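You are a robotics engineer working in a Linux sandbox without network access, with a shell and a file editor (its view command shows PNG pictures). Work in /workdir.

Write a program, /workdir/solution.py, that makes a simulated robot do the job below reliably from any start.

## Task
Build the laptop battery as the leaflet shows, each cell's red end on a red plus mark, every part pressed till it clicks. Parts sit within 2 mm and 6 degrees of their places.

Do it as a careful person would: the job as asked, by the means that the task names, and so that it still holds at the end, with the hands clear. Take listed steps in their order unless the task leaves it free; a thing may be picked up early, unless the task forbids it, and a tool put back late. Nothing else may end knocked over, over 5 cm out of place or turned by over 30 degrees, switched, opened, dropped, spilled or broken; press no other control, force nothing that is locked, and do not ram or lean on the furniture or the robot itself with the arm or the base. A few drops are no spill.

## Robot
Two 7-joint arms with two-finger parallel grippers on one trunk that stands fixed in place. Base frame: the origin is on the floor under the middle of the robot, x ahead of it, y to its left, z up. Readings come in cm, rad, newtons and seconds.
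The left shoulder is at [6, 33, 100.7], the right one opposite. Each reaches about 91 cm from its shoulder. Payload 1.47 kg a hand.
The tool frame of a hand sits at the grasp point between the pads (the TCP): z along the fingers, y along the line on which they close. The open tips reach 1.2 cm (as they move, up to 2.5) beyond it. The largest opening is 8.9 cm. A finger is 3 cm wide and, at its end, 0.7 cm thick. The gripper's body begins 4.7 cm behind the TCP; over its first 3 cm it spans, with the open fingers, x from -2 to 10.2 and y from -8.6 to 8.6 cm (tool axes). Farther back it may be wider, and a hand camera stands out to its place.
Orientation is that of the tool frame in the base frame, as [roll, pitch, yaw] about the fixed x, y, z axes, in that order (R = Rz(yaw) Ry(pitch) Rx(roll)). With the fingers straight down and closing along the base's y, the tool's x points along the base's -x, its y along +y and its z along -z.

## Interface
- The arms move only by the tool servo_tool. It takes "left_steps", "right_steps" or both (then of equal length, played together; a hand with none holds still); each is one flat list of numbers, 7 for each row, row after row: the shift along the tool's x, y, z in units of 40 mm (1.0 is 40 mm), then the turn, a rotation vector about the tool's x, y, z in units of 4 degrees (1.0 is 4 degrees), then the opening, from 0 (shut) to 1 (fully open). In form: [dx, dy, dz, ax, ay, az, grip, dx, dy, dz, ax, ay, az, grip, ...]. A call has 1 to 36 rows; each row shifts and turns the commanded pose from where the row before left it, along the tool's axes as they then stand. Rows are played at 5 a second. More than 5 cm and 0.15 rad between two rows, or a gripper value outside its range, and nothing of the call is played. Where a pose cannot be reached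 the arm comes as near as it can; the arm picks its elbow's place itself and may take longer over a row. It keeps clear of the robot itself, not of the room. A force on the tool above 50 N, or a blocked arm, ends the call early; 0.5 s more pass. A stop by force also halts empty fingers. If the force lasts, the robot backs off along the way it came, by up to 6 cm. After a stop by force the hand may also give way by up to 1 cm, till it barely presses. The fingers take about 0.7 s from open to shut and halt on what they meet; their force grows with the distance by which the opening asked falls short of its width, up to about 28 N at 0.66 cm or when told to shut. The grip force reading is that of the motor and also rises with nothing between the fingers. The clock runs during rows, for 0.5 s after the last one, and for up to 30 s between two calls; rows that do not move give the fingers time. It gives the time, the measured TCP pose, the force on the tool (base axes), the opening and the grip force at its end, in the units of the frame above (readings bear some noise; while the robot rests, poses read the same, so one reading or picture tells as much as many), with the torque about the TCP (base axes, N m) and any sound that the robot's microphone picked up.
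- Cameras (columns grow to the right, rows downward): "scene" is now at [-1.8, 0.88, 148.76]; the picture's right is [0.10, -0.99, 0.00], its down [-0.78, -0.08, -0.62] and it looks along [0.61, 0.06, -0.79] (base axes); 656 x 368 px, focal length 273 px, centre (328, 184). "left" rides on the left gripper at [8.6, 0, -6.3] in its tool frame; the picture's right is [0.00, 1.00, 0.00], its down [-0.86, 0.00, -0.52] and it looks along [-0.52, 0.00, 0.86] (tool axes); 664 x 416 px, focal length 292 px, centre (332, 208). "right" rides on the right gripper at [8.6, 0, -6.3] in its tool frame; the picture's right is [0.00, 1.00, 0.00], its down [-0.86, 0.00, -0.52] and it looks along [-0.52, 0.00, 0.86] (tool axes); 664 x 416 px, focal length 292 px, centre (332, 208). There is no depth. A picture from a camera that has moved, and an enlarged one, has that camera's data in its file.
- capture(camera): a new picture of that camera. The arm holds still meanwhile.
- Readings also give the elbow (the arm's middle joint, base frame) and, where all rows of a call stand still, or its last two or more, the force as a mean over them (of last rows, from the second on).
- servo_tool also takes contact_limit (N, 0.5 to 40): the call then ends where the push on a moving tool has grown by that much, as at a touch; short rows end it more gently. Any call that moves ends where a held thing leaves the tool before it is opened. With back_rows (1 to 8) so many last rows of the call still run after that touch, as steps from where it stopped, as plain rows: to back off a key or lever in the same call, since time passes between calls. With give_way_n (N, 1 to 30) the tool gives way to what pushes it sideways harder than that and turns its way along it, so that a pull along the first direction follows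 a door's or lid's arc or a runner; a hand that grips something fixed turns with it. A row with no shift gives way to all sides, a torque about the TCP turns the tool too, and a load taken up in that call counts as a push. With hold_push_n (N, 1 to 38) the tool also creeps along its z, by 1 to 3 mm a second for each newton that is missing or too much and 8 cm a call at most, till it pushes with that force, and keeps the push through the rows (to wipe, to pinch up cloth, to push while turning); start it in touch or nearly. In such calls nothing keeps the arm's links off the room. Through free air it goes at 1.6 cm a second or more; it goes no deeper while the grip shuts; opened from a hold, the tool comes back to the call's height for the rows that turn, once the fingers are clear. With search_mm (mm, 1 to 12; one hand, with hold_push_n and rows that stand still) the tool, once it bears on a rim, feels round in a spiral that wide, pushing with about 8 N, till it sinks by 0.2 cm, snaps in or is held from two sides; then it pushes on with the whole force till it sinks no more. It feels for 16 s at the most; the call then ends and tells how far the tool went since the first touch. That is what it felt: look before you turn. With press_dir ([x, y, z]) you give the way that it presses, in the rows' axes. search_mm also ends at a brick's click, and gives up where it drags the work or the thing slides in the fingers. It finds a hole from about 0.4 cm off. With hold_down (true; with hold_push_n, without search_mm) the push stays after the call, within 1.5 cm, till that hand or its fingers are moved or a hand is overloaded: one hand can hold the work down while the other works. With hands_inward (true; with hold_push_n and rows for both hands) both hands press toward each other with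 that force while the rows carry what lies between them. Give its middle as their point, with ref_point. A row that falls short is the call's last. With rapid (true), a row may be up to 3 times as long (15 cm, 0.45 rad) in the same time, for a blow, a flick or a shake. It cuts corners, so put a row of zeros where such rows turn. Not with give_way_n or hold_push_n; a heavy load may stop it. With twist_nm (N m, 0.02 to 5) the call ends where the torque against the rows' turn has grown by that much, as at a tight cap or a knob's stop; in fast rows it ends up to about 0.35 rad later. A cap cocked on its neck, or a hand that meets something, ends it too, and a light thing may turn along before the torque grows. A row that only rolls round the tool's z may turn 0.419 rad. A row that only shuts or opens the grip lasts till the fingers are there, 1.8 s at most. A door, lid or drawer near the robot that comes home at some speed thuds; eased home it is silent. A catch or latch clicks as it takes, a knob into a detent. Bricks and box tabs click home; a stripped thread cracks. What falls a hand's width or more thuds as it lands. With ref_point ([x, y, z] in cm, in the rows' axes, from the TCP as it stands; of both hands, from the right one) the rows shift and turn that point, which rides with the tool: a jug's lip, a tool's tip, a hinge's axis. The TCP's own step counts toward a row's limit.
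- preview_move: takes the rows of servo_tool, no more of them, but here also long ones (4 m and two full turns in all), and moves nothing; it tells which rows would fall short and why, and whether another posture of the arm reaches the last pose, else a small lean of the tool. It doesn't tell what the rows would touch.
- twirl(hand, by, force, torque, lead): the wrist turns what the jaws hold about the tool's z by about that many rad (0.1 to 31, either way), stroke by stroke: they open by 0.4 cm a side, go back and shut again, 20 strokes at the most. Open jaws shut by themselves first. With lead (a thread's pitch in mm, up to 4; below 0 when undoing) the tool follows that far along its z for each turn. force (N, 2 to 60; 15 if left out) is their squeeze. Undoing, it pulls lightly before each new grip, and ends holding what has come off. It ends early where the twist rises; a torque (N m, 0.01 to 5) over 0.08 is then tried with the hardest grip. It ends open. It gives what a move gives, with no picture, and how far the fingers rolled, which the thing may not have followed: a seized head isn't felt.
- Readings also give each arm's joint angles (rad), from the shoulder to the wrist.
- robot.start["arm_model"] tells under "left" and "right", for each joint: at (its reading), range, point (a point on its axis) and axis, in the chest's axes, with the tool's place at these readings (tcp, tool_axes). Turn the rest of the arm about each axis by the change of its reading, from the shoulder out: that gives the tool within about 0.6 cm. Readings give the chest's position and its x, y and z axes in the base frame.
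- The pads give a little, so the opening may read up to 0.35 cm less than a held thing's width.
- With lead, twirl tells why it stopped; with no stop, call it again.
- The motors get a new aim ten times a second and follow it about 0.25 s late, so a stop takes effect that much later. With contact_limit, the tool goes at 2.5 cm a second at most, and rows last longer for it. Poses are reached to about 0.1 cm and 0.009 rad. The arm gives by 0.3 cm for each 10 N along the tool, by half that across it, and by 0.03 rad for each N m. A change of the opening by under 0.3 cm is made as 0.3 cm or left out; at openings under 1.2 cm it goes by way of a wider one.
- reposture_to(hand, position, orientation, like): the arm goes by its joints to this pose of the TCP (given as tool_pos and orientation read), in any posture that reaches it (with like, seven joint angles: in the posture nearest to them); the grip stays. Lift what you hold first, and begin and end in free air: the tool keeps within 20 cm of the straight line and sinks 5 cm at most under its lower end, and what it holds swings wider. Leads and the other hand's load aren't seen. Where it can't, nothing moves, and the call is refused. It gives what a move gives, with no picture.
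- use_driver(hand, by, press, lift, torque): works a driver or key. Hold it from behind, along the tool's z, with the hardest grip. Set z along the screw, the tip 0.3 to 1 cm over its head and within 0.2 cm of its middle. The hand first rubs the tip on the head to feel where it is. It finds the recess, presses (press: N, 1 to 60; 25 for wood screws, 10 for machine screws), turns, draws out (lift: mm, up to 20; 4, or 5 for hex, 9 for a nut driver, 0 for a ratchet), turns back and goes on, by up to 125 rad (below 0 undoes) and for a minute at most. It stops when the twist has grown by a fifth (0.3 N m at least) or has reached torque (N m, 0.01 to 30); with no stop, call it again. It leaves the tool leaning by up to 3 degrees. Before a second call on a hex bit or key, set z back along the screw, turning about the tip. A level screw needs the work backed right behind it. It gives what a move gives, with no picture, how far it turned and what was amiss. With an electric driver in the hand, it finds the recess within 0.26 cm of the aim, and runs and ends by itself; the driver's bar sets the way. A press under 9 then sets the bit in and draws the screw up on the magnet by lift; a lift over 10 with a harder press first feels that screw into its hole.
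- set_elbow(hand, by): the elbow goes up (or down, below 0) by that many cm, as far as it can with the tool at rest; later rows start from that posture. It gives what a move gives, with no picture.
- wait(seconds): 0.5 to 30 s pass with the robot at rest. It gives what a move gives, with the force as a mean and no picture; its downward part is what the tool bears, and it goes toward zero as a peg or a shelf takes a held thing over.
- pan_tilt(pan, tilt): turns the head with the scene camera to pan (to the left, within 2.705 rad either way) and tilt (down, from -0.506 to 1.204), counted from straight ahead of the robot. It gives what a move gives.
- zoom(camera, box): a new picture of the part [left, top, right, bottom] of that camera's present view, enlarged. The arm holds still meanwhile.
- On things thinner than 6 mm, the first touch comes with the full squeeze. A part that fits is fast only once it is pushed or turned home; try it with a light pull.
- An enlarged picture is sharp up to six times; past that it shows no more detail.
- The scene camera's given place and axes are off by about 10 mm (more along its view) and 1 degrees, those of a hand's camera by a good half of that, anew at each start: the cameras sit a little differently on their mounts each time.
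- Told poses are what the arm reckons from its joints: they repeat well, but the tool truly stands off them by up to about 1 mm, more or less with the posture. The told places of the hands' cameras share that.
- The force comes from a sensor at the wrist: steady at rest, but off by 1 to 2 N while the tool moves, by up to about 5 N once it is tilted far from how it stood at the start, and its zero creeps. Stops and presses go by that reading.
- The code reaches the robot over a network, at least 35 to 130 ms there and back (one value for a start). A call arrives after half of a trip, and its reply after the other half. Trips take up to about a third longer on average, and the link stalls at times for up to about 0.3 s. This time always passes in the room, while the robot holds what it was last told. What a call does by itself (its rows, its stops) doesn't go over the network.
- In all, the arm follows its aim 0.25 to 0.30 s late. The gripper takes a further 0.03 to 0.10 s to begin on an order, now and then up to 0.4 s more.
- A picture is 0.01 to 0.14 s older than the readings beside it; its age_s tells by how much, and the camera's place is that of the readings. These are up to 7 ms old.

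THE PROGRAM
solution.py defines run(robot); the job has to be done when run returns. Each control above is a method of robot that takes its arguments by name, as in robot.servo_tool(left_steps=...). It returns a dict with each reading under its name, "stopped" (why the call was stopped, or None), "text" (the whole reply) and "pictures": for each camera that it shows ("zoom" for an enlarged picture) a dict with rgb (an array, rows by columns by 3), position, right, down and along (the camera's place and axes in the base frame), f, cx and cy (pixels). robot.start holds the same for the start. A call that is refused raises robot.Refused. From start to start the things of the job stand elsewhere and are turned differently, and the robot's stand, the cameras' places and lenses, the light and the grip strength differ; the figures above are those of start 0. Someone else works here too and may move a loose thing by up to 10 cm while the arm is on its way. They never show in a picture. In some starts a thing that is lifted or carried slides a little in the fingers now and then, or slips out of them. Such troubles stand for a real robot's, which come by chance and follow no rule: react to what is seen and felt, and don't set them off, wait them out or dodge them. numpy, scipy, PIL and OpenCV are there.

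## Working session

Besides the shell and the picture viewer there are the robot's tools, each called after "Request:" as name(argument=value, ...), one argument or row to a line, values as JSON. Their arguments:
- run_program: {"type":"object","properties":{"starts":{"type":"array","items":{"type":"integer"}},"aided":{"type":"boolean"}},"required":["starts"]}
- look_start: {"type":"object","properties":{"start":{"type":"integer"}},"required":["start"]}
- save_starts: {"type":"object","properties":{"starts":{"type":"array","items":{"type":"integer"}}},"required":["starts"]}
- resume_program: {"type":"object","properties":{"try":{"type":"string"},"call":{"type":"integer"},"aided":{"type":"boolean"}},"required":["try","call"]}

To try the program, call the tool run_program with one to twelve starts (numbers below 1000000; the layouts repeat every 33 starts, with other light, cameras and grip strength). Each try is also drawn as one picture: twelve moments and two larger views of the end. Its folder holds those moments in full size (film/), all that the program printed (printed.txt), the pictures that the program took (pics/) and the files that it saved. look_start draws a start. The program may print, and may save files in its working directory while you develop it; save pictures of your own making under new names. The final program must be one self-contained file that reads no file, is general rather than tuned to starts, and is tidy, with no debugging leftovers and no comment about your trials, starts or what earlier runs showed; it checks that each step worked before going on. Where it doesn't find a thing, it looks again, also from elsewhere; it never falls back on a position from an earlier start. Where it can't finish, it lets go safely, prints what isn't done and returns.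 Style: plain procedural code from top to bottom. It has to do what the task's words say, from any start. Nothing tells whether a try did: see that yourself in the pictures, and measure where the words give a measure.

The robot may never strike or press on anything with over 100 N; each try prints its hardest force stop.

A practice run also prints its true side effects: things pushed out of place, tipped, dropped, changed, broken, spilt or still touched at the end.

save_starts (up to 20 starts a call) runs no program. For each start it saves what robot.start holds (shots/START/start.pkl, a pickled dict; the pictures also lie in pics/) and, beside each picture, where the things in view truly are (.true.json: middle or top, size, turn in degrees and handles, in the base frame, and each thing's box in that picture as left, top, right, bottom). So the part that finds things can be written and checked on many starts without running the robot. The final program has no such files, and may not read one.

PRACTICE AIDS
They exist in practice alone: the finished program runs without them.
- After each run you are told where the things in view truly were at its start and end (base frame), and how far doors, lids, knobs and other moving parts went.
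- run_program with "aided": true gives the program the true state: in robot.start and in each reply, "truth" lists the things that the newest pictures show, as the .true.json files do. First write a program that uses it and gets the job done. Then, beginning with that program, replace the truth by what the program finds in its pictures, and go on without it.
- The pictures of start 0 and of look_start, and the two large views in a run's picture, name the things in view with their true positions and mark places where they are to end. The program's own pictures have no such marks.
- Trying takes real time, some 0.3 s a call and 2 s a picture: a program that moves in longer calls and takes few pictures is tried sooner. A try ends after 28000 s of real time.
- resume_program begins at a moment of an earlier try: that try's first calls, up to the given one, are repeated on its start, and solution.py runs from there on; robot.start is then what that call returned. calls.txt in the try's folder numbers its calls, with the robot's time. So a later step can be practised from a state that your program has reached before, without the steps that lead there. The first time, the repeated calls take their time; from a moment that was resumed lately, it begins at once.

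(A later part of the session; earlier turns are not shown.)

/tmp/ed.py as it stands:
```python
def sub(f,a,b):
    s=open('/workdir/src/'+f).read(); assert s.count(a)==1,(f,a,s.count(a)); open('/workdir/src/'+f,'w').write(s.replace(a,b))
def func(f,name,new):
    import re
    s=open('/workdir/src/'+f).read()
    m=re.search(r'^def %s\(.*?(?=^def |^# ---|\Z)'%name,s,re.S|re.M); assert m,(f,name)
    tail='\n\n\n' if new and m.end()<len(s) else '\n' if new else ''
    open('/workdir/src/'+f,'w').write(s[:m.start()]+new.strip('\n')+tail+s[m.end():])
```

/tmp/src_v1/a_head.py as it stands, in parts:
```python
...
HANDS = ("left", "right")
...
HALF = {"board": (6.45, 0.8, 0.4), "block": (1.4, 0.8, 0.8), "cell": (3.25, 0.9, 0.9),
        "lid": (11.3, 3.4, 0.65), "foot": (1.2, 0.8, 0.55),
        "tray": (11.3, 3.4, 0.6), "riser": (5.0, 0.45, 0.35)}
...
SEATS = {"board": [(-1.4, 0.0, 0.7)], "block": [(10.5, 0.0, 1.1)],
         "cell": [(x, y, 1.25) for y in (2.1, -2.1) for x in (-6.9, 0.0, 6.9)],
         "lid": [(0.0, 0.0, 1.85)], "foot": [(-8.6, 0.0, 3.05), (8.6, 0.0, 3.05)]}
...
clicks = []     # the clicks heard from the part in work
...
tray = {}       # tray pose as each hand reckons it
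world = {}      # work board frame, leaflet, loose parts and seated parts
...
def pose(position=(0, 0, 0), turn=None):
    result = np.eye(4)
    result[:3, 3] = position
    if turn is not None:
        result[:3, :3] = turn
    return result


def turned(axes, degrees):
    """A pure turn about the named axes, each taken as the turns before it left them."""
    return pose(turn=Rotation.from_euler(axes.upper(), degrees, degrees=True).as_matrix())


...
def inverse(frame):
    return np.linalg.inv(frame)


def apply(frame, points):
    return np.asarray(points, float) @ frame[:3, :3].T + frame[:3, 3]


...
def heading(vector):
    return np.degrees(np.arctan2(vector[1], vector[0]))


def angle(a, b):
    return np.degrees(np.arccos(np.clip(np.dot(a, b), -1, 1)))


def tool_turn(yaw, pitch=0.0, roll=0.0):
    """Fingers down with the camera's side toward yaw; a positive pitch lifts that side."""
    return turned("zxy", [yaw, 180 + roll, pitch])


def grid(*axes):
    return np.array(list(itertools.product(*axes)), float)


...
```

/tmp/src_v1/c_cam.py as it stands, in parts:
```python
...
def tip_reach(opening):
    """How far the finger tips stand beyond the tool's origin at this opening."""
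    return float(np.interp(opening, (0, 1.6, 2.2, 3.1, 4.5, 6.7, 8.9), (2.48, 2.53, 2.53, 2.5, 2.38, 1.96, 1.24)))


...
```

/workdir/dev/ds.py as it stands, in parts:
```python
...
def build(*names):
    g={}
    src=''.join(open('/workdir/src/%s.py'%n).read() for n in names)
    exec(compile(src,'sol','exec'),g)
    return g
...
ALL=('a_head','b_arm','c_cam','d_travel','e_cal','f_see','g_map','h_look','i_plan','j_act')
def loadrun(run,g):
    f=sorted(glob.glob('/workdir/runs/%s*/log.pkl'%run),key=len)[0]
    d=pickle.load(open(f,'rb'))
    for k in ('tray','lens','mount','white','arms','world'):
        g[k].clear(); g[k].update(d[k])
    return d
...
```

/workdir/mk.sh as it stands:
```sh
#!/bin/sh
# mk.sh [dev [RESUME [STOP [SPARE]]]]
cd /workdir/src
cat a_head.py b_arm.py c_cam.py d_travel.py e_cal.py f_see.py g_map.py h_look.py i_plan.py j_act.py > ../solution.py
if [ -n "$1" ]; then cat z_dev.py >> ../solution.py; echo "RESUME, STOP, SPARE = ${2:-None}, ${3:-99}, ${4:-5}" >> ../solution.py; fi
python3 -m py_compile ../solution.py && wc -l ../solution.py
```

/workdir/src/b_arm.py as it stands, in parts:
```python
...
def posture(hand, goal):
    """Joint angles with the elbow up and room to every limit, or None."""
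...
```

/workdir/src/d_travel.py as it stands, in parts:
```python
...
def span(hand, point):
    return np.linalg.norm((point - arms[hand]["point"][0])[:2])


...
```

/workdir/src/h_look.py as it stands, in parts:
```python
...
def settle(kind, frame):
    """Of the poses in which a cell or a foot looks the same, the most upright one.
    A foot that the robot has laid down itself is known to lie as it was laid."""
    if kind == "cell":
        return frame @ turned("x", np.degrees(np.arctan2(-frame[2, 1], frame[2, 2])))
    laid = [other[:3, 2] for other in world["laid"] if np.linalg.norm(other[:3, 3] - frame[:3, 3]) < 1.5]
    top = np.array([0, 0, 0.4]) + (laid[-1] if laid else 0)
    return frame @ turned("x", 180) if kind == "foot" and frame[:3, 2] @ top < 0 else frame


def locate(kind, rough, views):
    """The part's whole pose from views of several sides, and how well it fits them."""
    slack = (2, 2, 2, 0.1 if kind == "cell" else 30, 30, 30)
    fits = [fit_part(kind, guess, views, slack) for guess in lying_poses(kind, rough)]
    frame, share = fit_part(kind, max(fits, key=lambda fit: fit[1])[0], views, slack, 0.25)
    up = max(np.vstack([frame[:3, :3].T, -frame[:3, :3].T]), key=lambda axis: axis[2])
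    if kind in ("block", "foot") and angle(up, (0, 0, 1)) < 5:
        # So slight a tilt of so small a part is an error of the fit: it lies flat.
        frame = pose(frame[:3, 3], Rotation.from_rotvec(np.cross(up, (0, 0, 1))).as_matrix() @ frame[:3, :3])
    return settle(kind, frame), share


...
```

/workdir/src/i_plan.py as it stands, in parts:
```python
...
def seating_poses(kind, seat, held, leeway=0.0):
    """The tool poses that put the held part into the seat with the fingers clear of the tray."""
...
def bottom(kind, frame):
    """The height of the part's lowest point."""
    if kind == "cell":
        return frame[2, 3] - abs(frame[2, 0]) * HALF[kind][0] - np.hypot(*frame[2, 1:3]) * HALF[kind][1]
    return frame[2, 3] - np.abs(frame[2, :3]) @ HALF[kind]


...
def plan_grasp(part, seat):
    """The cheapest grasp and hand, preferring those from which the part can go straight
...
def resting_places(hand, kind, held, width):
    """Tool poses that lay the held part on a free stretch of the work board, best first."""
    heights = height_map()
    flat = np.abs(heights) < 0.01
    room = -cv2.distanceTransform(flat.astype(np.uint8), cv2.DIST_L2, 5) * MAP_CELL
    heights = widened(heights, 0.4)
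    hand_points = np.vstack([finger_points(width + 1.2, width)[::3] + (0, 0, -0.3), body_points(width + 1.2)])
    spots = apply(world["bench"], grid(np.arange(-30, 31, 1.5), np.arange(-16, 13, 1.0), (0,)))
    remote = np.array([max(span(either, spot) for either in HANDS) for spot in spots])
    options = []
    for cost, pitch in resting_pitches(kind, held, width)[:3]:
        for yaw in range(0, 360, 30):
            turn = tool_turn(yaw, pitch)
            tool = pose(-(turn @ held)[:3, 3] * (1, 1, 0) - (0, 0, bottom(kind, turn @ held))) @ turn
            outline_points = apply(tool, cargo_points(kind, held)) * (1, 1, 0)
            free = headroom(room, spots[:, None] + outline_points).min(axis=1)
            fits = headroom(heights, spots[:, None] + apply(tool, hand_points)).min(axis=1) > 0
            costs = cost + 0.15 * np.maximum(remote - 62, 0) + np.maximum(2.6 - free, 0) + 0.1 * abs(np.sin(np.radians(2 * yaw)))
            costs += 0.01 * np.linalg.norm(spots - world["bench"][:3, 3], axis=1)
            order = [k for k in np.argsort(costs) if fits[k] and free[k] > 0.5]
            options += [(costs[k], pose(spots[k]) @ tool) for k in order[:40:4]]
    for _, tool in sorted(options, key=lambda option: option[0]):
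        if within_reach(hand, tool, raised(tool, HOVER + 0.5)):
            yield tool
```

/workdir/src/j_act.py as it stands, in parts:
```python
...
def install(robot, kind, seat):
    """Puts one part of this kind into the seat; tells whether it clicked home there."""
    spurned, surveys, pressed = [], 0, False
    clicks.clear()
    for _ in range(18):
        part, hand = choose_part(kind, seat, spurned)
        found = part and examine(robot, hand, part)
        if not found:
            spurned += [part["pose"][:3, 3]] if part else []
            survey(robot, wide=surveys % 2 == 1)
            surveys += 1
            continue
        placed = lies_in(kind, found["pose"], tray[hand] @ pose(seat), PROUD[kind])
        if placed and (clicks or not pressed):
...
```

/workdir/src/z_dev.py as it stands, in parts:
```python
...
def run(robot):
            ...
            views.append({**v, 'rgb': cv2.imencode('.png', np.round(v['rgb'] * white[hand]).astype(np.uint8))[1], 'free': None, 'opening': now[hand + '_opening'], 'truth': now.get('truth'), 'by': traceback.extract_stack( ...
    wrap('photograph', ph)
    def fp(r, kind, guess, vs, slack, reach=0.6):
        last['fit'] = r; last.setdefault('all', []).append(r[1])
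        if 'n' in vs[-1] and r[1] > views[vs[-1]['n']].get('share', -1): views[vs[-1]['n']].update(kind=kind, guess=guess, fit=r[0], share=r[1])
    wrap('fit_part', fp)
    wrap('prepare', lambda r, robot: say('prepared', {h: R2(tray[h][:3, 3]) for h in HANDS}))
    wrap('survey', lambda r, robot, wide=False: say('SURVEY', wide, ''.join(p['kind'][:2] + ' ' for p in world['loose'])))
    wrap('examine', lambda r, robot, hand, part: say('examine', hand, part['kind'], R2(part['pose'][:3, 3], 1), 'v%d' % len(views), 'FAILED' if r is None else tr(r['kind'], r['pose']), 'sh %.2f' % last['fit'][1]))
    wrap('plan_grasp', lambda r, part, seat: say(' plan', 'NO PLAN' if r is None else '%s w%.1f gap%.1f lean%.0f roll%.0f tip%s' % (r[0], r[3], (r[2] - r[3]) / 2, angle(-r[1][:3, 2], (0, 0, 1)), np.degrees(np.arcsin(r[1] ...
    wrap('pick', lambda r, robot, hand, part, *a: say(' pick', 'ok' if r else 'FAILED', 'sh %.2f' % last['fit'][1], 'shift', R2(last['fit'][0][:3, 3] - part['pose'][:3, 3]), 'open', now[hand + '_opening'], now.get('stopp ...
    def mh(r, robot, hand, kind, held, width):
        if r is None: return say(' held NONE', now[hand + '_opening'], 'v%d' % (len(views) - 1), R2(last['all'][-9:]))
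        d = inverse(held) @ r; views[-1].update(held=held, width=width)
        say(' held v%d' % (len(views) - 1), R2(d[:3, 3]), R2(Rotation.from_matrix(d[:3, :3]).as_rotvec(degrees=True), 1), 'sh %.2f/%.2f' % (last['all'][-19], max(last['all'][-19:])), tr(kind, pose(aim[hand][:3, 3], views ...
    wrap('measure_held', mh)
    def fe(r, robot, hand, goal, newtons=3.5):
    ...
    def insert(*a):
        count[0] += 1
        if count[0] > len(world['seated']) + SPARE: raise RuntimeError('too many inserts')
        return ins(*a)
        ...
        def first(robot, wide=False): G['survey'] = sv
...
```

```bash
cd /workdir; grep -n "step 10" -A60 runs/017_start1/printed.txt | cut -c1-200 | head -80; grep -n "step 9" -A14 runs/017_start1/printed.txt | cut -c1-200
```

```text
104:[ 786] == step 10 foot call 550
105-[ 801] examine left foot [70.3, 22.5, 75.3] v85 ERR [-0.02, -0.01, -0.16] yaw 0 tilt 0/0 sh 0.91
106-[ 801]  plan left w1.6 gap0.6 lean0 roll-0 tip[-0.0, -0.0, -0.12]
107-[ 817]  pick ok sh 0.92 shift [0.03, -0.0, 0.0] open 1.52 None
108-[ 819]    STOPPED stopped (left hand): the held thing left the tool; the commanded pose is now the measured one
109-[ 823]  insert LOST
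110-[ 840] SURVEY False fo 
111-[ 856] examine right foot [68.1, 0.1, 75.3] v94 ERR [-0.01, -0.14, 0.09] yaw 0 tilt 180/0 sh 0.86
112-[ 856]  plan right w1.6 gap0.6 lean0 roll0 tip[0.5, -0.0, -0.12]
113-[ 876]  pick ok sh 0.84 shift [-0.03, 0.02, 0.0] open 1.52 None
114-[ 878]  held v95 [-0.06, 0.01, 0.04] [-0.0, 0.5, -0.0] sh 0.97/0.99 ERR [-0.04, -0.12, -0.04] yaw -0 tilt 180/0 off [-0.02, -0.06, 0.01]
115-[ 884]   feel True over seat [0.02, -0.03, 0.05] [0.3, -0.9, 0.4]
116-[ 906]   press SILENT [[-3.0, -2.0, 32.0], [-4.0, -1.0, 34.0], [-5.0, -2.0, 37.0]]
117-[ 910]  insert in
118-[ 917]   feel True over seat [-0.03, 0.03, -0.05] [0.3, -0.7, 0.8]
119-[ 937]   press SILENT [[-3.0, -1.0, 33.0], [-4.0, -1.0, 35.0], [-5.0, -2.0, 36.0]]
120-[ 958] SURVEY False fo 
121-[ 973] examine right foot [61.4, -6.4, 77.8] v104 ERR [0.0, -0.12, 0.08] yaw -0 tilt 180/0 sh 0.82
122-[ 985]   feel True over seat [0.06, -0.05, -0.05] [0.2, -0.6, 0.7]
123-[1005]   press SILENT [[-4.0, -2.0, 34.0], [-4.0, -2.0, 35.0], [-4.0, -2.0, 36.0]]
124-[1025] SURVEY False fo 
125-[1040] examine right foot [61.4, -6.4, 77.8] v112 ERR [0.01, -0.11, 0.09] yaw -0 tilt 180/0 sh 0.81
126-[1040]  plan right w1.6 gap0.6 lean0 roll0 tip[-0.0, -0.0, -0.12]
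127-[1054]  pick ok sh 0.86 shift [-0.02, -0.01, 0.0] open 1.6 None
128-[1056]  held v113 [0.03, -0.03, -0.04] [0.0, 0.4, 0.0] sh 0.85/0.91 ERR [-0.05, -0.09, 0.08] yaw 0 tilt 179/0 off [-0.03, -0.06, -0.13]
129-[1062]   feel True over seat [0.03, 0.03, -0.04] [0.3, -0.5, 0.5]
130-[1083]   press SILENT [[-3.0, -2.0, 33.0], [-4.0, -2.0, 36.0], [-4.0, -2.0, 36.0]]
131-[1088]  insert in
132-[1094]   feel True over seat [0.06, 0.01, -0.03] [0.5, -0.6, 0.4]
133-[1115]   press SILENT [[-5.0, -2.0, 34.0], [-4.0, -2.0, 35.0], [-4.0, -2.0, 36.0]]
134-[1135] SURVEY False fo 
135-[1151] examine right foot [61.4, -6.4, 77.8] v122 ERR [0.02, -0.12, 0.09] yaw 0 tilt 180/0 sh 0.81
136-[1162]   feel True over seat [0.09, -0.02, -0.06] [0.7, -0.5, 0.1]
137-[1183]   press SILENT [[-4.0, -1.0, 35.0], [-3.0, -1.0, 36.0], [-4.0, -2.0, 37.0]]
138-[1203] SURVEY False fo 
139-[1218] examine right foot [61.4, -6.4, 77.8] v130 ERR [-0.09, -0.1, 0.07] yaw -0 tilt 180/0 sh 0.81
140-[1218]  plan right w1.6 gap0.6 lean0 roll0 tip[0.0, -0.0, -0.12]
141-[1233]  pick ok sh 0.85 shift [0.01, -0.02, 0.0] open 1.6 None
142-[1234]  held v131 [-0.05, -0.02, 0.04] [0.0, 0.3, 0.0] sh 0.81/0.87 ERR [-0.03, -0.12, 0.06] yaw -0 tilt 180/0 off [-0.01, 0.0, -0.08]
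143-[1240]   feel True over seat [0.02, 0.02, 0.01] [0.8, -0.4, 0.1]
144-[1262]   press SILENT [[-4.0, -3.0, 35.0], [-3.0, -2.0, 35.0], [-4.0, -2.0, 36.0]]
145-[1266]  insert in
146-[1273]   feel True over seat [0.04, 0.06, -0.05] [0.9, -0.7, 0.3]
147-[1293]   press SILENT [[-5.0, -2.0, 34.0], [-4.0, -1.0, 35.0], [-4.0, -1.0, 37.0]]
148-[1312] SURVEY False fo 
149-[1328] examine right foot [61.5, -6.4, 77.8] v140 ERR [-0.07, -0.09, 0.07] yaw -0 tilt 180/0 sh 0.81
150-[1338]   feel True over seat [0.06, 0.05, -0.04] [1.0, -0.6, 0.3]
151-[1359]   press SILENT [[-4.0, -1.0, 34.0], [-3.0, -1.0, 34.0], [-4.0, -2.0, 36.0]]
152-[1378] SURVEY False fo 
153-[1393] examine right foot [61.5, -6.3, 77.8] v148 ERR [-0.05, -0.09, 0.08] yaw -0 tilt 180/0 sh 0.82
154-[1393]  plan right w1.6 gap0.6 lean0 roll0 tip[-0.0, -0.0, -0.12]
155-[1407]  pick ok sh 0.84 shift [-0.01, 0.01, 0.0] open 1.6 None
156-[1409]  held v149 [0.05, -0.02, -0.01] [0.0, 0.5, 0.0] sh 0.82/0.88 ERR [-0.03, -0.12, 0.01] yaw -0 tilt 180/0 off [-0.02, -0.07, -0.08]
157-[1415]   feel True over seat [0.01, 0.03, -0.01] [0.9, -0.6, 0.6]
158-[1436]   press SILENT [[-4.0, -2.0, 34.0], [-4.0, -2.0, 35.0], [-4.0, -2.0, 36.0]]
159-[1441]  insert in
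160-[1448]   feel True over seat [0.04, 0.09, -0.03] [0.8, -0.8, 0.3]
161-[1468]   press SILENT [[-4.0, -2.0, 34.0], [-4.0, -1.0, 35.0], [-4.0, -2.0, 36.0]]
162-[1487] SURVEY False fo 
163-[1503] examine right foot [61.5, -6.4, 77.8] v158 ERR [-0.04, -0.1, 0.11] yaw 0 tilt 180/5 sh 0.81
164-[1513]   feel True over seat [-0.01, 0.01, -0.04] [0.8, -0.7, 0.5]
93:[ 703] == step 9 foot call 483
94-[ 711] examine left foot [39.5, 37.1, 74.5] v69 FAILED sh 0.83
95-[ 727] SURVEY False fo fo 
96-[ 741] examine right foot [65.6, -12.4, 75.3] v77 ERR [0.01, -0.03, 0.05] yaw 0 tilt 0/0 sh 0.92
97-[ 741]  plan right w1.6 gap0.6 lean0 roll0 tip[0.5, 0.0, -0.12]
98-[ 756]  pick ok sh 0.92 shift [-0.04, -0.03, 0.0] open 1.52 None
99-[ 758]  held v78 [0.0, -0.03, 0.05] [-0.0, -0.4, -0.0] sh 0.86/0.88 ERR [-0.03, -0.07, -0.03] yaw 0 tilt 0/1 off [-0.03, -0.03, -0.01]
100-[ 764]   feel True over seat [0.05, 0.03, 0.13] [0.1, -1.0, 0.6]
101-[ 775]   press clicked [[-2.0, -2.0, 15.0], [-3.0, -3.0, 16.0], [-2.0, -1.0, 16.0]]
102-[ 778]  insert in
103-[ 786]  check v80 True [-0.02, -0.03, -0.02] [0.0, 0.1, 0.1] sh 0.89 ERR [-0.03, -0.04, 0.0] yaw 0 tilt 0/0
104-[ 786] == step 10 foot call 550
105-[ 801] examine left foot [70.3, 22.5, 75.3] v85 ERR [-0.02, -0.01, -0.16] yaw 0 tilt 0/0 sh 0.91
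106-[ 801]  plan left w1.6 gap0.6 lean0 roll-0 tip[-0.0, -0.0, -0.12]
107-[ 817]  pick ok sh 0.92 shift [0.03, -0.0, 0.0] open 1.52 None
```

```bash
cd /tmp; cat > e1.py <<'EOF'
from ed import *
func('i_plan.py','resting_pitches','''
def resting_pitches(kind, held, width):
    """The tool pitches at which the held part can be set down, with their costs, best first.
    A part that does not end upright will have to be rolled over again."""
    options = []
    for pitch in range(-20, 70, 5):
        tool = tool_turn(0, pitch)
        up = (tool @ held)[2, :3]
        if kind == "cell":
            up = np.array([up[0], 0.0, np.hypot(up[1], up[2])])
        # The part settles on the face through which its weight points.
        leaning = np.abs(up) / HALF[kind]
        other, face = np.argsort(leaning)[1:]
        tilt = np.degrees(np.arccos(min(abs(up[face]), 1.0)))
        settles = leaning[other] < 0.65 * leaning[face] and tilt < (35 if kind in ("block", "foot") else 12)
        rolls = 1 if face != 2 else 0 if up[2] > 0 else 2
        drop = bottom(kind, tool @ held) - apply(tool, grid((-1.6, 1.6), (0,), (tip_reach(width),)))[:, 2].min()
        if settles and drop < 0.15:
            options.append((5 * rolls + 0.08 * tilt + 0.01 * abs(pitch) + 5 * max(drop + 0.1, 0), pitch))
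    return sorted(options)
''')
EOF
python3 e1.py; cd /workdir; cat > /tmp/t1.py <<'EOF'
import sys,time; sys.path.insert(0,'/workdir/dev')
from ds import *
g=build(*ALL); d=loadrun('019_start1',g); globals().update(g)
print([p['kind'] for p in world['seated']], [p['kind'] for p in world['loose']], world['bench'][:3,3], heading(world['bench'][:3,0]))
world['missed']=[]
seat=SEATS['foot'][1]
def test(name,P):
    part={'kind':'foot','pose':P}; world['loose']=[part]
    t=time.time(); r=plan_grasp(part,seat)
    if r is None: print(name,'NONE'); return
    hand,tool,opening,width,held=r
    world['loose']=[]
    direct=bool(seating_poses('foot',tray[hand]@pose(seat),held))
    print(name,hand,'w',width,'lean %.0f'%angle(-tool[:3,2],(0,0,1)),'tip',np.round(apply(inverse(held),(0,0,tip_reach(width))),2),'direct',direct,[(round(c,2),p) for c,p in resting_pitches('foot',held,width)[:3]],'%.1fs'%(time.time()-t))
    for k,tl in enumerate(resting_places(hand,'foot',held,width)):
        print('    place',np.round((tl@held)[:3,3],1),'lean %.0f'%angle(-tl[:3,2],(0,0,1)),'up',np.round((tl@held)[2,:3],2),'j',np.round(posture(hand,tl),2))
        if k>1: break
B=world['bench']
test('seat inv',B@pose(seat)@turned('x',180))
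for xy in ((0,-6),(20,10),(-20,10)):
  for yaw in (0,90):
    test('board inv %s %d'%(xy,yaw),B@pose((*xy,0.55))@turned('zx',[yaw,180]))
    test('board side',B@pose((*xy,0.8))@turned('zx',[yaw,90]))
    test('board end',B@pose((*xy,1.2))@turned('zy',[yaw,90]))
EOF
python3 /tmp/t1.py
```

```text
['board', 'block', 'cell', 'cell', 'cell', 'cell', 'cell', 'cell', 'lid', 'foot'] ['foot'] [61.48831584  1.9359324  74.7711411 ] -90.0393955028454
seat inv right w 1.6 lean 14 tip [-0.52  0.   -0.07] direct False [(np.float64(6.53), 65), (np.float64(6.88), 60), (np.float64(10.23), -15)] 2.6s
    place [53.5 -5.6 76.1] lean 65 up [-0.98 -0.   -0.19] j [ 0.77  0.46  0.    2.35 -2.22  0.91  2.85]
    place [53.5 -5.6 76.1] lean 65 up [-0.98 -0.   -0.19] j [ 0.13  0.64  0.    2.03  1.47  1.13 -2.62]
    place [50.5 -5.6 76.1] lean 65 up [-0.98 -0.   -0.19] j [ 0.84  0.42  0.    2.42 -2.17  0.95  2.87]
board inv (0, -6) 0 right w 2.4 lean 7 tip [0.   0.48 0.17] direct False [(np.float64(8.17), 65), (np.float64(8.24), 60), (np.float64(10.21), -5)] 2.2s
    place [53.5 -5.6 75.7] lean 65 up [-0.    0.95 -0.31] j [ 0.77  0.48  0.    2.34 -2.23  0.92  2.86]
    place [53.5 -5.6 75.7] lean 65 up [-0.    0.95 -0.31] j [ 0.13  0.65  0.    2.03  1.48  1.12 -2.63]
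    place [50.5 -5.6 75.7] lean 65 up [-0.    0.95 -0.31] j [ 0.83  0.44  0.    2.41 -2.18  0.95  2.88]
board side right w 2.4 lean 7 tip [ 0.   -0.17  0.98] direct False [(np.float64(2.09), 65), (np.float64(2.44), 60), (np.float64(2.79), 55)] 6.0s
    place [53.5 -5.6 75.5] lean 65 up [-0.    0.31  0.95] j [ 0.76  0.47  0.    2.34 -2.23  0.91  2.85]
    place [53.5 -5.6 75.5] lean 65 up [-0.    0.31  0.95] j [ 0.14  0.64  0.    2.03  1.48  1.12 -2.62]
    place [50.5 -5.6 75.5] lean 65 up [-0.    0.31  0.95] j [ 0.83  0.44  0.    2.41 -2.18  0.95  2.87]
board end right w 1.6 lean 14 tip [0.46 0.   0.88] direct False [(np.float64(1.54), 65), (np.float64(1.88), 60), (np.float64(2.23), 55)] 7.6s
    place [53.5 -5.6 75.5] lean 65 up [-0.19 -0.    0.98] j [ 0.76  0.48  0.    2.33 -2.23  0.91  2.85]
    place [53.5 -5.6 75.5] lean 65 up [-0.19 -0.    0.98] j [ 0.14  0.65  0.    2.03  1.49  1.12 -2.62]
    place [50.5 -5.6 75.5] lean 65 up [-0.19 -0.    0.98] j [ 0.82  0.44  0.    2.4  -2.18  0.95  2.87]
board inv (0, -6) 90 right w 1.6 lean 14 tip [-0.52  0.   -0.07] direct False [(np.float64(6.53), 65), (np.float64(6.88), 60), (np.float64(10.23), -15)] 1.3s
    place [53.5 -5.6 76.1] lean 65 up [-0.98 -0.   -0.19] j [ 0.77  0.46  0.    2.35 -2.22  0.91  2.85]
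    place [53.5 -5.6 76.1] lean 65 up [-0.98 -0.   -0.19] j [ 0.13  0.64  0.    2.03  1.47  1.13 -2.62]
    place [50.5 -5.6 76.1] lean 65 up [-0.98 -0.   -0.19] j [ 0.84  0.42  0.    2.42 -2.17  0.95  2.87]
board side right w 1.1 lean 0 tip [-0.   -0.09 -0.  ] direct False [(np.float64(5.0), 0), (np.float64(5.45), -5), (np.float64(5.45), 5)] 4.6s
    place [53.5 -5.6 75.6] lean 0 up [0. 1. 0.] j [0.52 0.52 0.   1.91 0.   0.71 0.52]
    place [53.5 -5.6 75.6] lean 0 up [0. 1. 0.] j [ 0.52  0.52  0.    1.91  0.    0.71 -1.05]
    place [53.5 -5.6 75.6] lean 0 up [0. 1. 0.] j [ 0.52  0.52  0.    1.92  0.    0.71 -2.62]
board end right w 1.6 lean 7 tip [0.12 0.   0.48] direct False [(np.float64(2.79), 55), (np.float64(3.01), 60), (np.float64(3.14), 50)] 9.6s
    place [53.5 -5.6 75.8] lean 55 up [-0.47 -0.    0.88] j [ 0.69  0.42  0.    2.29 -2.14  0.67  2.7 ]
    place [53.5 -5.6 75.8] lean 55 up [-0.47 -0.    0.88] j [ 0.21  0.56  0.    2.06  1.4   0.95 -2.5 ]
    place [52.5 -5.6 75.8] lean 55 up [-0.47 -0.    0.88] j [ 0.83  1.15  0.    0.97 -0.6   1.79  2.51]
board inv (20, 10) 0 right w 1.6 lean 14 tip [-0.52 -0.   -0.07] direct False [(np.float64(6.53), 65), (np.float64(6.88), 60), (np.float64(10.23), -15)] 1.8s
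    place [53.5 -5.6 76.1] lean 65 up [-0.98 -0.   -0.19] j [ 0.77  0.46  0.    2.35 -2.22  0.91  2.85]
    place [53.5 -5.6 76.1] lean 65 up [-0.98 -0.   -0.19] j [ 0.13  0.64  0.    2.03  1.47  1.13 -2.62]
    place [50.5 -5.6 76.1] lean 65 up [-0.98 -0.   -0.19] j [ 0.84  0.42  0.    2.42 -2.17  0.95  2.87]
board side right w 2.4 lean 7 tip [ 0.   -0.42  0.95] direct False [(np.float64(2.13), 65), (np.float64(2.44), 60), (np.float64(2.79), 55)] 2.2s
    place [53.5 -5.6 75.5] lean 65 up [-0.    0.31  0.95] j [ 0.76  0.48  0.    2.33 -2.23  0.91  2.85]
    place [53.5 -5.6 75.5] lean 65 up [-0.    0.31  0.95] j [ 0.14  0.65  0.    2.03  1.49  1.12 -2.62]
    place [50.5 -5.6 75.5] lean 65 up [-0.    0.31  0.95] j [ 0.82  0.44  0.    2.4  -2.18  0.95  2.87]
board end right w 1.6 lean 14 tip [0.48 0.   0.88] direct False [(np.float64(1.58), 65), (np.float64(1.88), 60), (np.float64(2.23), 55)] 3.8s
    place [53.5 -5.6 75.5] lean 65 up [-0.19 -0.    0.98] j [ 0.76  0.48  0.    2.33 -2.23  0.91  2.85]
    place [53.5 -5.6 75.5] lean 65 up [-0.19 -0.    0.98] j [ 0.14  0.65  0.    2.03  1.49  1.12 -2.62]
    place [50.5 -5.6 75.5] lean 65 up [-0.19 -0.    0.98] j [ 0.82  0.44  0.    2.4  -2.18  0.95  2.87]
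board inv (20, 10) 90 right w 1.6 lean 14 tip [-0.52  0.   -0.07] direct False [(np.float64(6.53), 65), (np.float64(6.88), 60), (np.float64(10.23), -15)] 1.7s
    place [53.5 -5.6 76.1] lean 65 up [-0.98 -0.   -0.19] j [ 0.77  0.46  0.    2.35 -2.22  0.91  2.85]
    place [53.5 -5.6 76.1] lean 65 up [-0.98 -0.   -0.19] j [ 0.13  0.64  0.    2.03  1.47  1.13 -2.62]
    place [50.5 -5.6 76.1] lean 65 up [-0.98 -0.   -0.19] j [ 0.84  0.42  0.    2.42 -2.17  0.95  2.87]
board side right w 2.4 lean 7 tip [ 0.   -0.42  0.95] direct False [(np.float64(2.13), 65), (np.float64(2.44), 60), (np.float64(2.79), 55)] 2.8s
    place [53.5 -5.6 75.5] lean 65 up [-0.    0.31  0.95] j [ 0.76  0.48  0.    2.33 -2.23  0.91  2.85]
    place [53.5 -5.6 75.5] lean 65 up [-0.    0.31  0.95] j [ 0.14  0.65  0.    2.03  1.49  1.12 -2.62]
    place [50.5 -5.6 75.5] lean 65 up [-0.    0.31  0.95] j [ 0.82  0.44  0.    2.4  -2.18  0.95  2.87]
board end right w 1.6 lean 7 tip [ 0.67 -0.    0.92] direct False [(np.float64(2.09), 65), (np.float64(2.44), 60), (np.float64(2.79), 55)] 4.7s
    place [53.5 -5.6 75.7] lean 65 up [-0.31 -0.    0.95] j [ 0.76  0.48  0.    2.32 -2.23  0.91  2.85]
    place [53.5 -5.6 75.7] lean 65 up [-0.31 -0.    0.95] j [ 0.15  0.65  0.    2.03  1.49  1.12 -2.62]
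    place [50.5 -5.6 75.7] lean 65 up [-0.31 -0.    0.95] j [ 0.82  0.44  0.    2.4  -2.19  0.94  2.87]
board inv (-20, 10) 0 left w 1.6 lean 14 tip [-0.52  0.   -0.07] direct False [(np.float64(6.53), 65), (np.float64(6.88), 60), (np.float64(10.23), -15)] 1.8s
    place [53.5 -5.6 76.1] lean 65 up [-0.98 -0.   -0.19] j [ 0.94  0.62  0.    2.06 -1.95  0.91  2.67]
    place [50.5 -5.6 76.1] lean 65 up [-0.98 -0.   -0.19] j [ 1.    0.59  0.    2.12 -1.91  0.94  2.69]
    place [47.5  1.9 76.1] lean 65 up [-0.98 -0.   -0.19] j [ 0.24  0.54  0.    2.22  1.62  1.08 -2.72]
board side left w 2.4 lean 7 tip [-0.   -0.42  0.95] direct False [(np.float64(2.13), 65), (np.float64(2.44), 60), (np.float64(2.79), 55)] 3.0s
    place [53.5 -5.6 75.5] lean 65 up [-0.    0.31  0.95] j [ 0.93  0.64  0.    2.04 -1.96  0.9   2.67]
    place [50.5 -5.6 75.5] lean 65 up [-0.    0.31  0.95] j [ 0.98  0.6   0.    2.11 -1.92  0.93  2.69]
    place [47.5  1.9 75.5] lean 65 up [-0.    0.31  0.95] j [ 0.26  0.55  0.    2.21  1.63  1.07 -2.72]
board end left w 1.6 lean 14 tip [ 0.48 -0.    0.88] direct False [(np.float64(1.58), 65), (np.float64(1.88), 60), (np.float64(2.23), 55)] 4.5s
    place [53.5 -5.6 75.5] lean 65 up [-0.19 -0.    0.98] j [ 0.93  0.64  0.    2.04 -1.96  0.9   2.67]
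    place [50.5 -5.6 75.5] lean 65 up [-0.19 -0.    0.98] j [ 0.99  0.6   0.    2.11 -1.92  0.94  2.69]
    place [47.5  1.9 75.5] lean 65 up [-0.19 -0.    0.98] j [ 0.25  0.55  0.    2.21  1.63  1.07 -2.72]
board inv (-20, 10) 90 left w 1.6 lean 14 tip [-0.52  0.   -0.07] direct False [(np.float64(6.53), 65), (np.float64(6.88), 60), (np.float64(10.23), -15)] 2.0s
    place [53.5 -5.6 76.1] lean 65 up [-0.98 -0.   -0.19] j [ 0.94  0.62  0.    2.06 -1.95  0.91  2.67]
    place [50.5 -5.6 76.1] lean 65 up [-0.98 -0.   -0.19] j [ 1.    0.59  0.    2.12 -1.91  0.94  2.69]
    place [47.5  1.9 76.1] lean 65 up [-0.98 -0.   -0.19] j [ 0.24  0.54  0.    2.22  1.62  1.08 -2.72]
board side left w 2.4 lean 7 tip [-0.   -0.42  0.95] direct False [(np.float64(2.13), 65), (np.float64(2.44), 60), (np.float64(2.79), 55)] 3.1s
    place [53.5 -5.6 75.5] lean 65 up [-0.    0.31  0.95] j [ 0.93  0.64  0.    2.04 -1.96  0.9   2.67]
    place [50.5 -5.6 75.5] lean 65 up [-0.    0.31  0.95] j [ 0.98  0.6   0.    2.11 -1.92  0.93  2.69]
    place [47.5  1.9 75.5] lean 65 up [-0.    0.31  0.95] j [ 0.26  0.55  0.    2.21  1.63  1.07 -2.72]
board end left w 1.6 lean 7 tip [ 0.37 -0.    0.95] direct False [(np.float64(2.09), 65), (np.float64(2.44), 60), (np.float64(2.79), 55)] 5.6s
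    place [53.5 -5.6 75.7] lean 65 up [-0.31 -0.    0.95] j [ 0.93  0.63  0.    2.04 -1.96  0.9   2.67]
    place [50.5 -5.6 75.7] lean 65 up [-0.31 -0.    0.95] j [ 0.99  0.6   0.    2.11 -1.92  0.93  2.69]
    place [47.5  1.9 75.7] lean 65 up [-0.31 -0.    0.95] j [ 0.25  0.54  0.    2.21  1.63  1.07 -2.72]
```

```bash
cd /tmp; cat > e1.py <<'EOF'
from ed import *
sub('i_plan.py','rolls = 1 if face != 2 else 0 if up[2] > 0 else 2','rolls = (1.6, 1, 0 if up[2] > 0 else 2)[face]')
sub('i_plan.py','''    remote = np.array([max(span(either, spot) for either in HANDS) for spot in spots])
''','''    remote = np.array([max(span(either, spot) for either in HANDS) for spot in spots])
    spot_cost = 0.15 * np.maximum(remote - 62, 0) + 0.01 * np.linalg.norm(spots - world["bench"][:3, 3], axis=1)
    for laid in world["laid"]:
        spot_cost += 0.4 * (np.linalg.norm(spots - laid[:3, 3], axis=1) < 4)
''')
sub('i_plan.py','''            costs = cost + 0.15 * np.maximum(remote - 62, 0) + np.maximum(2.6 - free, 0) + 0.1 * abs(np.sin(np.radians(2 * yaw)))
            costs += 0.01 * np.linalg.norm(spots - world["bench"][:3, 3], axis=1)
''','''            costs = cost + spot_cost + np.maximum(2.6 - free, 0) + 0.1 * abs(np.sin(np.radians(2 * yaw)))
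''')
sub('h_look.py','np.linalg.norm(other[:3, 3] - frame[:3, 3]) < 1.5]','np.linalg.norm(other[:2, 3] - frame[:2, 3]) < 2]') if 'other[:3, 3] - frame[:3, 3]) < 1.5]' in open('/workdir/src/h_look.py').read() else sub('f_see.py','np.linalg.norm(other[:3, 3] - frame[:3, 3]) < 1.5]','np.linalg.norm(other[:2, 3] - frame[:2, 3]) < 2]')
sub('j_act.py','''    spurned, surveys, pressed = [], 0, False
    clicks.clear()
''','''    spurned, surveys, pressed = [], 0, False
    clicks.clear()
    world["laid"].clear()
''')
sub('z_dev.py',"part['kind'], R2(part['pose'][:3, 3], 1), 'v%d'","part['kind'], R2((r or part)['pose'][:3, 3], 1), 'v%d'")
EOF
python3 e1.py; cd /workdir; sed -i "s/^world\['missed'\]=\[\]/world['missed']=[]; world['laid']=[]/; s/if k>1: break/break/" /tmp/t1.py; python3 /tmp/t1.py; ./mk.sh dev "('017_start1',10,573)" 99 10
```

```text
['board', 'block', 'cell', 'cell', 'cell', 'cell', 'cell', 'cell', 'lid', 'foot'] ['foot'] [61.48831584  1.9359324  74.7711411 ] -90.0393955028454
seat inv right w 2.4 lean 7 tip [0.   0.98 0.17] direct False [(np.float64(7.09), 65), (np.float64(7.44), 60), (np.float64(10.21), -5)] 2.4s
    place [53.5 -5.6 75.7] lean 65 up [-0.    0.95 -0.31] j [ 0.76  0.47  0.    2.34 -2.22  0.91  2.85]
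board inv (0, -6) 0 right w 2.4 lean 7 tip [0.   0.48 0.17] direct False [(np.float64(8.17), 65), (np.float64(8.24), 60), (np.float64(10.21), -5)] 1.7s
    place [53.5 -5.6 75.7] lean 65 up [-0.    0.95 -0.31] j [ 0.77  0.48  0.    2.34 -2.23  0.92  2.86]
board side right w 2.4 lean 7 tip [ 0.   -0.17  0.98] direct False [(np.float64(2.09), 65), (np.float64(2.44), 60), (np.float64(2.79), 55)] 4.4s
    place [53.5 -5.6 75.5] lean 65 up [-0.    0.31  0.95] j [ 0.76  0.47  0.    2.34 -2.23  0.91  2.85]
board end right w 1.6 lean 14 tip [0.46 0.   0.88] direct False [(np.float64(1.54), 65), (np.float64(1.88), 60), (np.float64(2.23), 55)] 6.3s
    place [53.5 -5.6 75.5] lean 65 up [-0.19 -0.    0.98] j [ 0.76  0.48  0.    2.33 -2.23  0.91  2.85]
board inv (0, -6) 90 right w 1.6 lean 0 tip [-0.   -0.    0.12] direct False [(np.float64(10.0), 0), (np.float64(10.45), -5), (np.float64(10.45), 5)] 1.7s
    place [53.5 -5.6 75.3] lean 0 up [ 0.  0. -1.] j [0.52 0.52 0.   1.92 0.   0.7  0.52]
board side right w 1.1 lean 0 tip [-0.   -0.09 -0.  ] direct False [(np.float64(5.0), 0), (np.float64(5.45), -5), (np.float64(5.45), 5)] 3.9s
    place [53.5 -5.6 75.6] lean 0 up [0. 1. 0.] j [0.52 0.52 0.   1.91 0.   0.71 0.52]
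board end right w 1.6 lean 7 tip [0.12 0.   0.48] direct False [(np.float64(2.79), 55), (np.float64(3.01), 60), (np.float64(3.14), 50)] 7.3s
    place [53.5 -5.6 75.8] lean 55 up [-0.47 -0.    0.88] j [ 0.69  0.42  0.    2.29 -2.14  0.67  2.7 ]
board inv (20, 10) 0 right w 2.4 lean 7 tip [0.   0.98 0.17] direct False [(np.float64(7.09), 65), (np.float64(7.44), 60), (np.float64(10.21), -5)] 1.7s
    place [53.5 -5.6 75.7] lean 65 up [-0.    0.95 -0.31] j [ 0.76  0.47  0.    2.34 -2.22  0.91  2.85]
board side right w 2.4 lean 7 tip [ 0.   -0.42  0.95] direct False [(np.float64(2.13), 65), (np.float64(2.44), 60), (np.float64(2.79), 55)] 3.7s
    place [53.5 -5.6 75.5] lean 65 up [-0.    0.31  0.95] j [ 0.76  0.48  0.    2.33 -2.23  0.91  2.85]
board end right w 1.6 lean 14 tip [0.48 0.   0.88] direct False [(np.float64(1.58), 65), (np.float64(1.88), 60), (np.float64(2.23), 55)] 5.2s
    place [53.5 -5.6 75.5] lean 65 up [-0.19 -0.    0.98] j [ 0.76  0.48  0.    2.33 -2.23  0.91  2.85]
board inv (20, 10) 90 right w 2.4 lean 7 tip [-0.    0.98  0.17] direct False [(np.float64(7.09), 65), (np.float64(7.44), 60), (np.float64(10.21), -5)] 2.1s
    place [53.5 -5.6 75.7] lean 65 up [-0.    0.95 -0.31] j [ 0.76  0.47  0.    2.34 -2.22  0.91  2.85]
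board side right w 2.4 lean 7 tip [ 0.   -0.42  0.95] direct False [(np.float64(2.13), 65), (np.float64(2.44), 60), (np.float64(2.79), 55)] 3.9s
    place [53.5 -5.6 75.5] lean 65 up [-0.    0.31  0.95] j [ 0.76  0.48  0.    2.33 -2.23  0.91  2.85]
board end right w 1.6 lean 7 tip [ 0.67 -0.    0.92] direct False [(np.float64(2.09), 65), (np.float64(2.44), 60), (np.float64(2.79), 55)] 6.8s
    place [53.5 -5.6 75.7] lean 65 up [-0.31 -0.    0.95] j [ 0.76  0.48  0.    2.32 -2.23  0.91  2.85]
board inv (-20, 10) 0 left w 2.4 lean 7 tip [-0.    0.98  0.17] direct False [(np.float64(7.09), 65), (np.float64(7.44), 60), (np.float64(10.21), -5)] 2.2s
    place [53.5 -5.6 75.7] lean 65 up [-0.    0.95 -0.31] j [ 0.93  0.63  0.    2.05 -1.96  0.9   2.66]
board side left w 2.4 lean 7 tip [-0.   -0.42  0.95] direct False [(np.float64(2.13), 65), (np.float64(2.44), 60), (np.float64(2.79), 55)] 4.0s
    place [53.5 -5.6 75.5] lean 65 up [-0.    0.31  0.95] j [ 0.93  0.64  0.    2.04 -1.96  0.9   2.67]
board end left w 1.6 lean 14 tip [ 0.48 -0.    0.88] direct False [(np.float64(1.58), 65), (np.float64(1.88), 60), (np.float64(2.23), 55)] 5.8s
    place [53.5 -5.6 75.5] lean 65 up [-0.19 -0.    0.98] j [ 0.93  0.64  0.    2.04 -1.96  0.9   2.67]
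board inv (-20, 10) 90 left w 2.4 lean 7 tip [-0.    0.98  0.17] direct False [(np.float64(7.09), 65), (np.float64(7.44), 60), (np.float64(10.21), -5)] 2.1s
    place [53.5 -5.6 75.7] lean 65 up [-0.    0.95 -0.31] j [ 0.93  0.63  0.    2.05 -1.96  0.9   2.66]
board side left w 2.4 lean 7 tip [-0.   -0.42  0.95] direct False [(np.float64(2.13), 65), (np.float64(2.44), 60), (np.float64(2.79), 55)] 2.4s
    place [53.5 -5.6 75.5] lean 65 up [-0.    0.31  0.95] j [ 0.93  0.64  0.    2.04 -1.96  0.9   2.67]
board end left w 1.6 lean 7 tip [ 0.37 -0.    0.95] direct False [(np.float64(2.09), 65), (np.float64(2.44), 60), (np.float64(2.79), 55)] 5.6s
    place [53.5 -5.6 75.7] lean 65 up [-0.31 -0.    0.95] j [ 0.93  0.63  0.    2.04 -1.96  0.9   2.67]
1501 ../solution.py
```

```bash
cd /workdir; sed -i 's/options.append((5 \* rolls/options.append((8 * rolls/' src/i_plan.py; ./mk.sh dev "('017_start1',10,573)" 99 6
```

```text
1501 ../solution.py
```

Request:
resume_program(
  try="017_start1",
  call=573,
  aided=true,
)

```text
start 1: the program ran to its end; ended at 1090 s after 181 calls; force stops 0; side effects: none; picture: runs/020_start1/film.png
truly, at the start (base frame, cm): control board middle [52.0, 4.0, 75.9], turned -90.0 degrees; yellow contact block middle [55.8, -27.7, 75.6], turned -109.0 degrees; battery cell middle [58.4, 33.0, 75.7], turned -9.0 degrees; battery cell middle [45.8, 2.5, 75.7], turned 104.0 degrees; battery cell middle [48.0, 16.3, 75.7], turned 162.0 degrees; battery cell middle [45.7, -14.3, 75.7], turned -32.0 degrees; battery cell middle [50.0, 28.7, 75.7], turned 68.0 degrees; battery cell middle [70.0, -16.7, 75.7], turned -78.0 degrees; battery lid middle [71.7, 2.0, 75.9], turned -90.0 degrees; grey battery foot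 middle [70.4, 22.5, 75.3], turned 113.0 degrees; grey battery foot middle [65.6, -12.3, 75.3], turned -54.0 degrees; battery work board middle [59.5, 2.0, 74.7], turned -90.0 degrees; battery shell middle [61.5, 2.0, 75.6], turned -90.0 degrees
truly, at the end (base frame, cm): yellow contact block middle [61.6, -8.5, 75.9], turned -90.0 degrees; battery lid middle [61.6, 2.0, 77.1], turned -90.0 degrees; grey battery foot middle [61.6, -6.6, 77.8], turned -90.0 degrees; grey battery foot middle [61.6, 10.6, 77.8], turned -90.0 degrees
[ 823] == step 10 foot call 573
[ 828] examine left foot [70.3, 22.5, 75.3] v1 FAILED sh 0.00
[ 844] SURVEY False fo 
[ 860] examine right foot [68.0, 0.1, 75.4] v9 ERR [-0.02, -0.11, 0.09] yaw 0 tilt 180/0 sh 0.85
[ 860]  plan right w1.6 gap0.6 lean0 roll0 tip[0.5, 0.0, -0.12]
[ 879]  pick ok sh 0.81 shift [0.0, -0.0, 0.0] open 1.52 None
[ 882]  held v10 [-0.04, 0.03, 0.04] [-0.0, 0.6, -0.0] sh 0.98/0.99 ERR [-0.07, -0.1, -0.04] yaw -0 tilt 180/1 off [-0.04, -0.04, 0.03]
[ 888]   feel True over seat [0.01, 0.01, 0.1] [0.2, -0.9, 0.4]
[ 890]  insert in
[ 897]   feel True over seat [0.04, 0.02, -0.03] [0.3, -0.8, 0.7]
[ 918]   press SILENT [[-4.0, -3.0, 35.0], [-3.0, -1.0, 35.0], [-4.0, -2.0, 37.0]]
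[ 934] examine right foot [61.5, -6.6, 77.9] v15 ERR [-0.04, -0.11, 0.06] yaw -0 tilt 180/6 sh 0.81
[ 934]  plan right w2.4 gap0.6 lean2 roll1 tip[0.0, 0.95, 0.42]
[ 955]  pick ok sh 0.74 shift [0.04, 0.01, 0.0] open 2.4 None
[ 967]  insert SET DOWN
[ 979] examine right foot [53.4, -6.1, 75.6] v20 ERR [-0.08, -0.07, 0.02] yaw 0 tilt 90/90 sh 0.85
[ 979]  plan right w2.4 gap0.6 lean7 roll0 tip[0.0, 0.42, 0.95]
[ 999]  pick ok sh 0.83 shift [-0.0, -0.0, 0.0] open 2.32 None
[1011]  insert SET DOWN
[1027] examine left foot [47.4, 1.7, 75.1] v25 ERR [-0.09, 0.04, -0.2] yaw -0 tilt 0/0 sh 0.91
[1027]  plan left w1.6 gap0.6 lean0 roll0 tip[0.0, -0.0, -0.12]
[1043]  pick ok sh 0.90 shift [-0.01, 0.05, 0.0] open 1.56 None
[1046]  held v26 [-0.06, 0.03, 0.09] [-0.0, -0.6, 0.0] sh 0.97/0.97 ERR [-0.05, -0.04, -0.29] yaw -1 tilt 1/0 off [0.03, 0.02, 0.01]
[1053]   feel True over seat [0.04, -0.02, -0.04] [-0.5, 0.2, 0.8]
[1056]  insert in
[1062]   feel True over seat [0.02, 0.02, 0.1] [-0.1, -0.3, 0.4]
[1072]   press clicked [[-3.0, 2.0, 15.0], [-2.0, 2.0, 16.0], [-2.0, 2.0, 16.0]]
[1086]  check v28 True [0.05, 0.06, -0.04] [0.3, 0.1, 0.2] sh 0.90 ERR [-0.12, -0.06, -0.12] yaw 0 tilt 0/0
The battery is built.
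real 380 s, cpu 30 {'reposture_to': [34.0, 106.0], 'servo_tool': [118.0, 219.0], 'capture': [9.0, 9.0], 'zoom': [20.0, 18.0]}
```

```bash
cd /workdir; sed -i 's/angle(up, (0, 0, 1)) < 5:/angle(up, (0, 0, 1)) < 7:/' src/f_see.py; ./mk.sh dev None 99 10
```

```text
1501 ../solution.py
```

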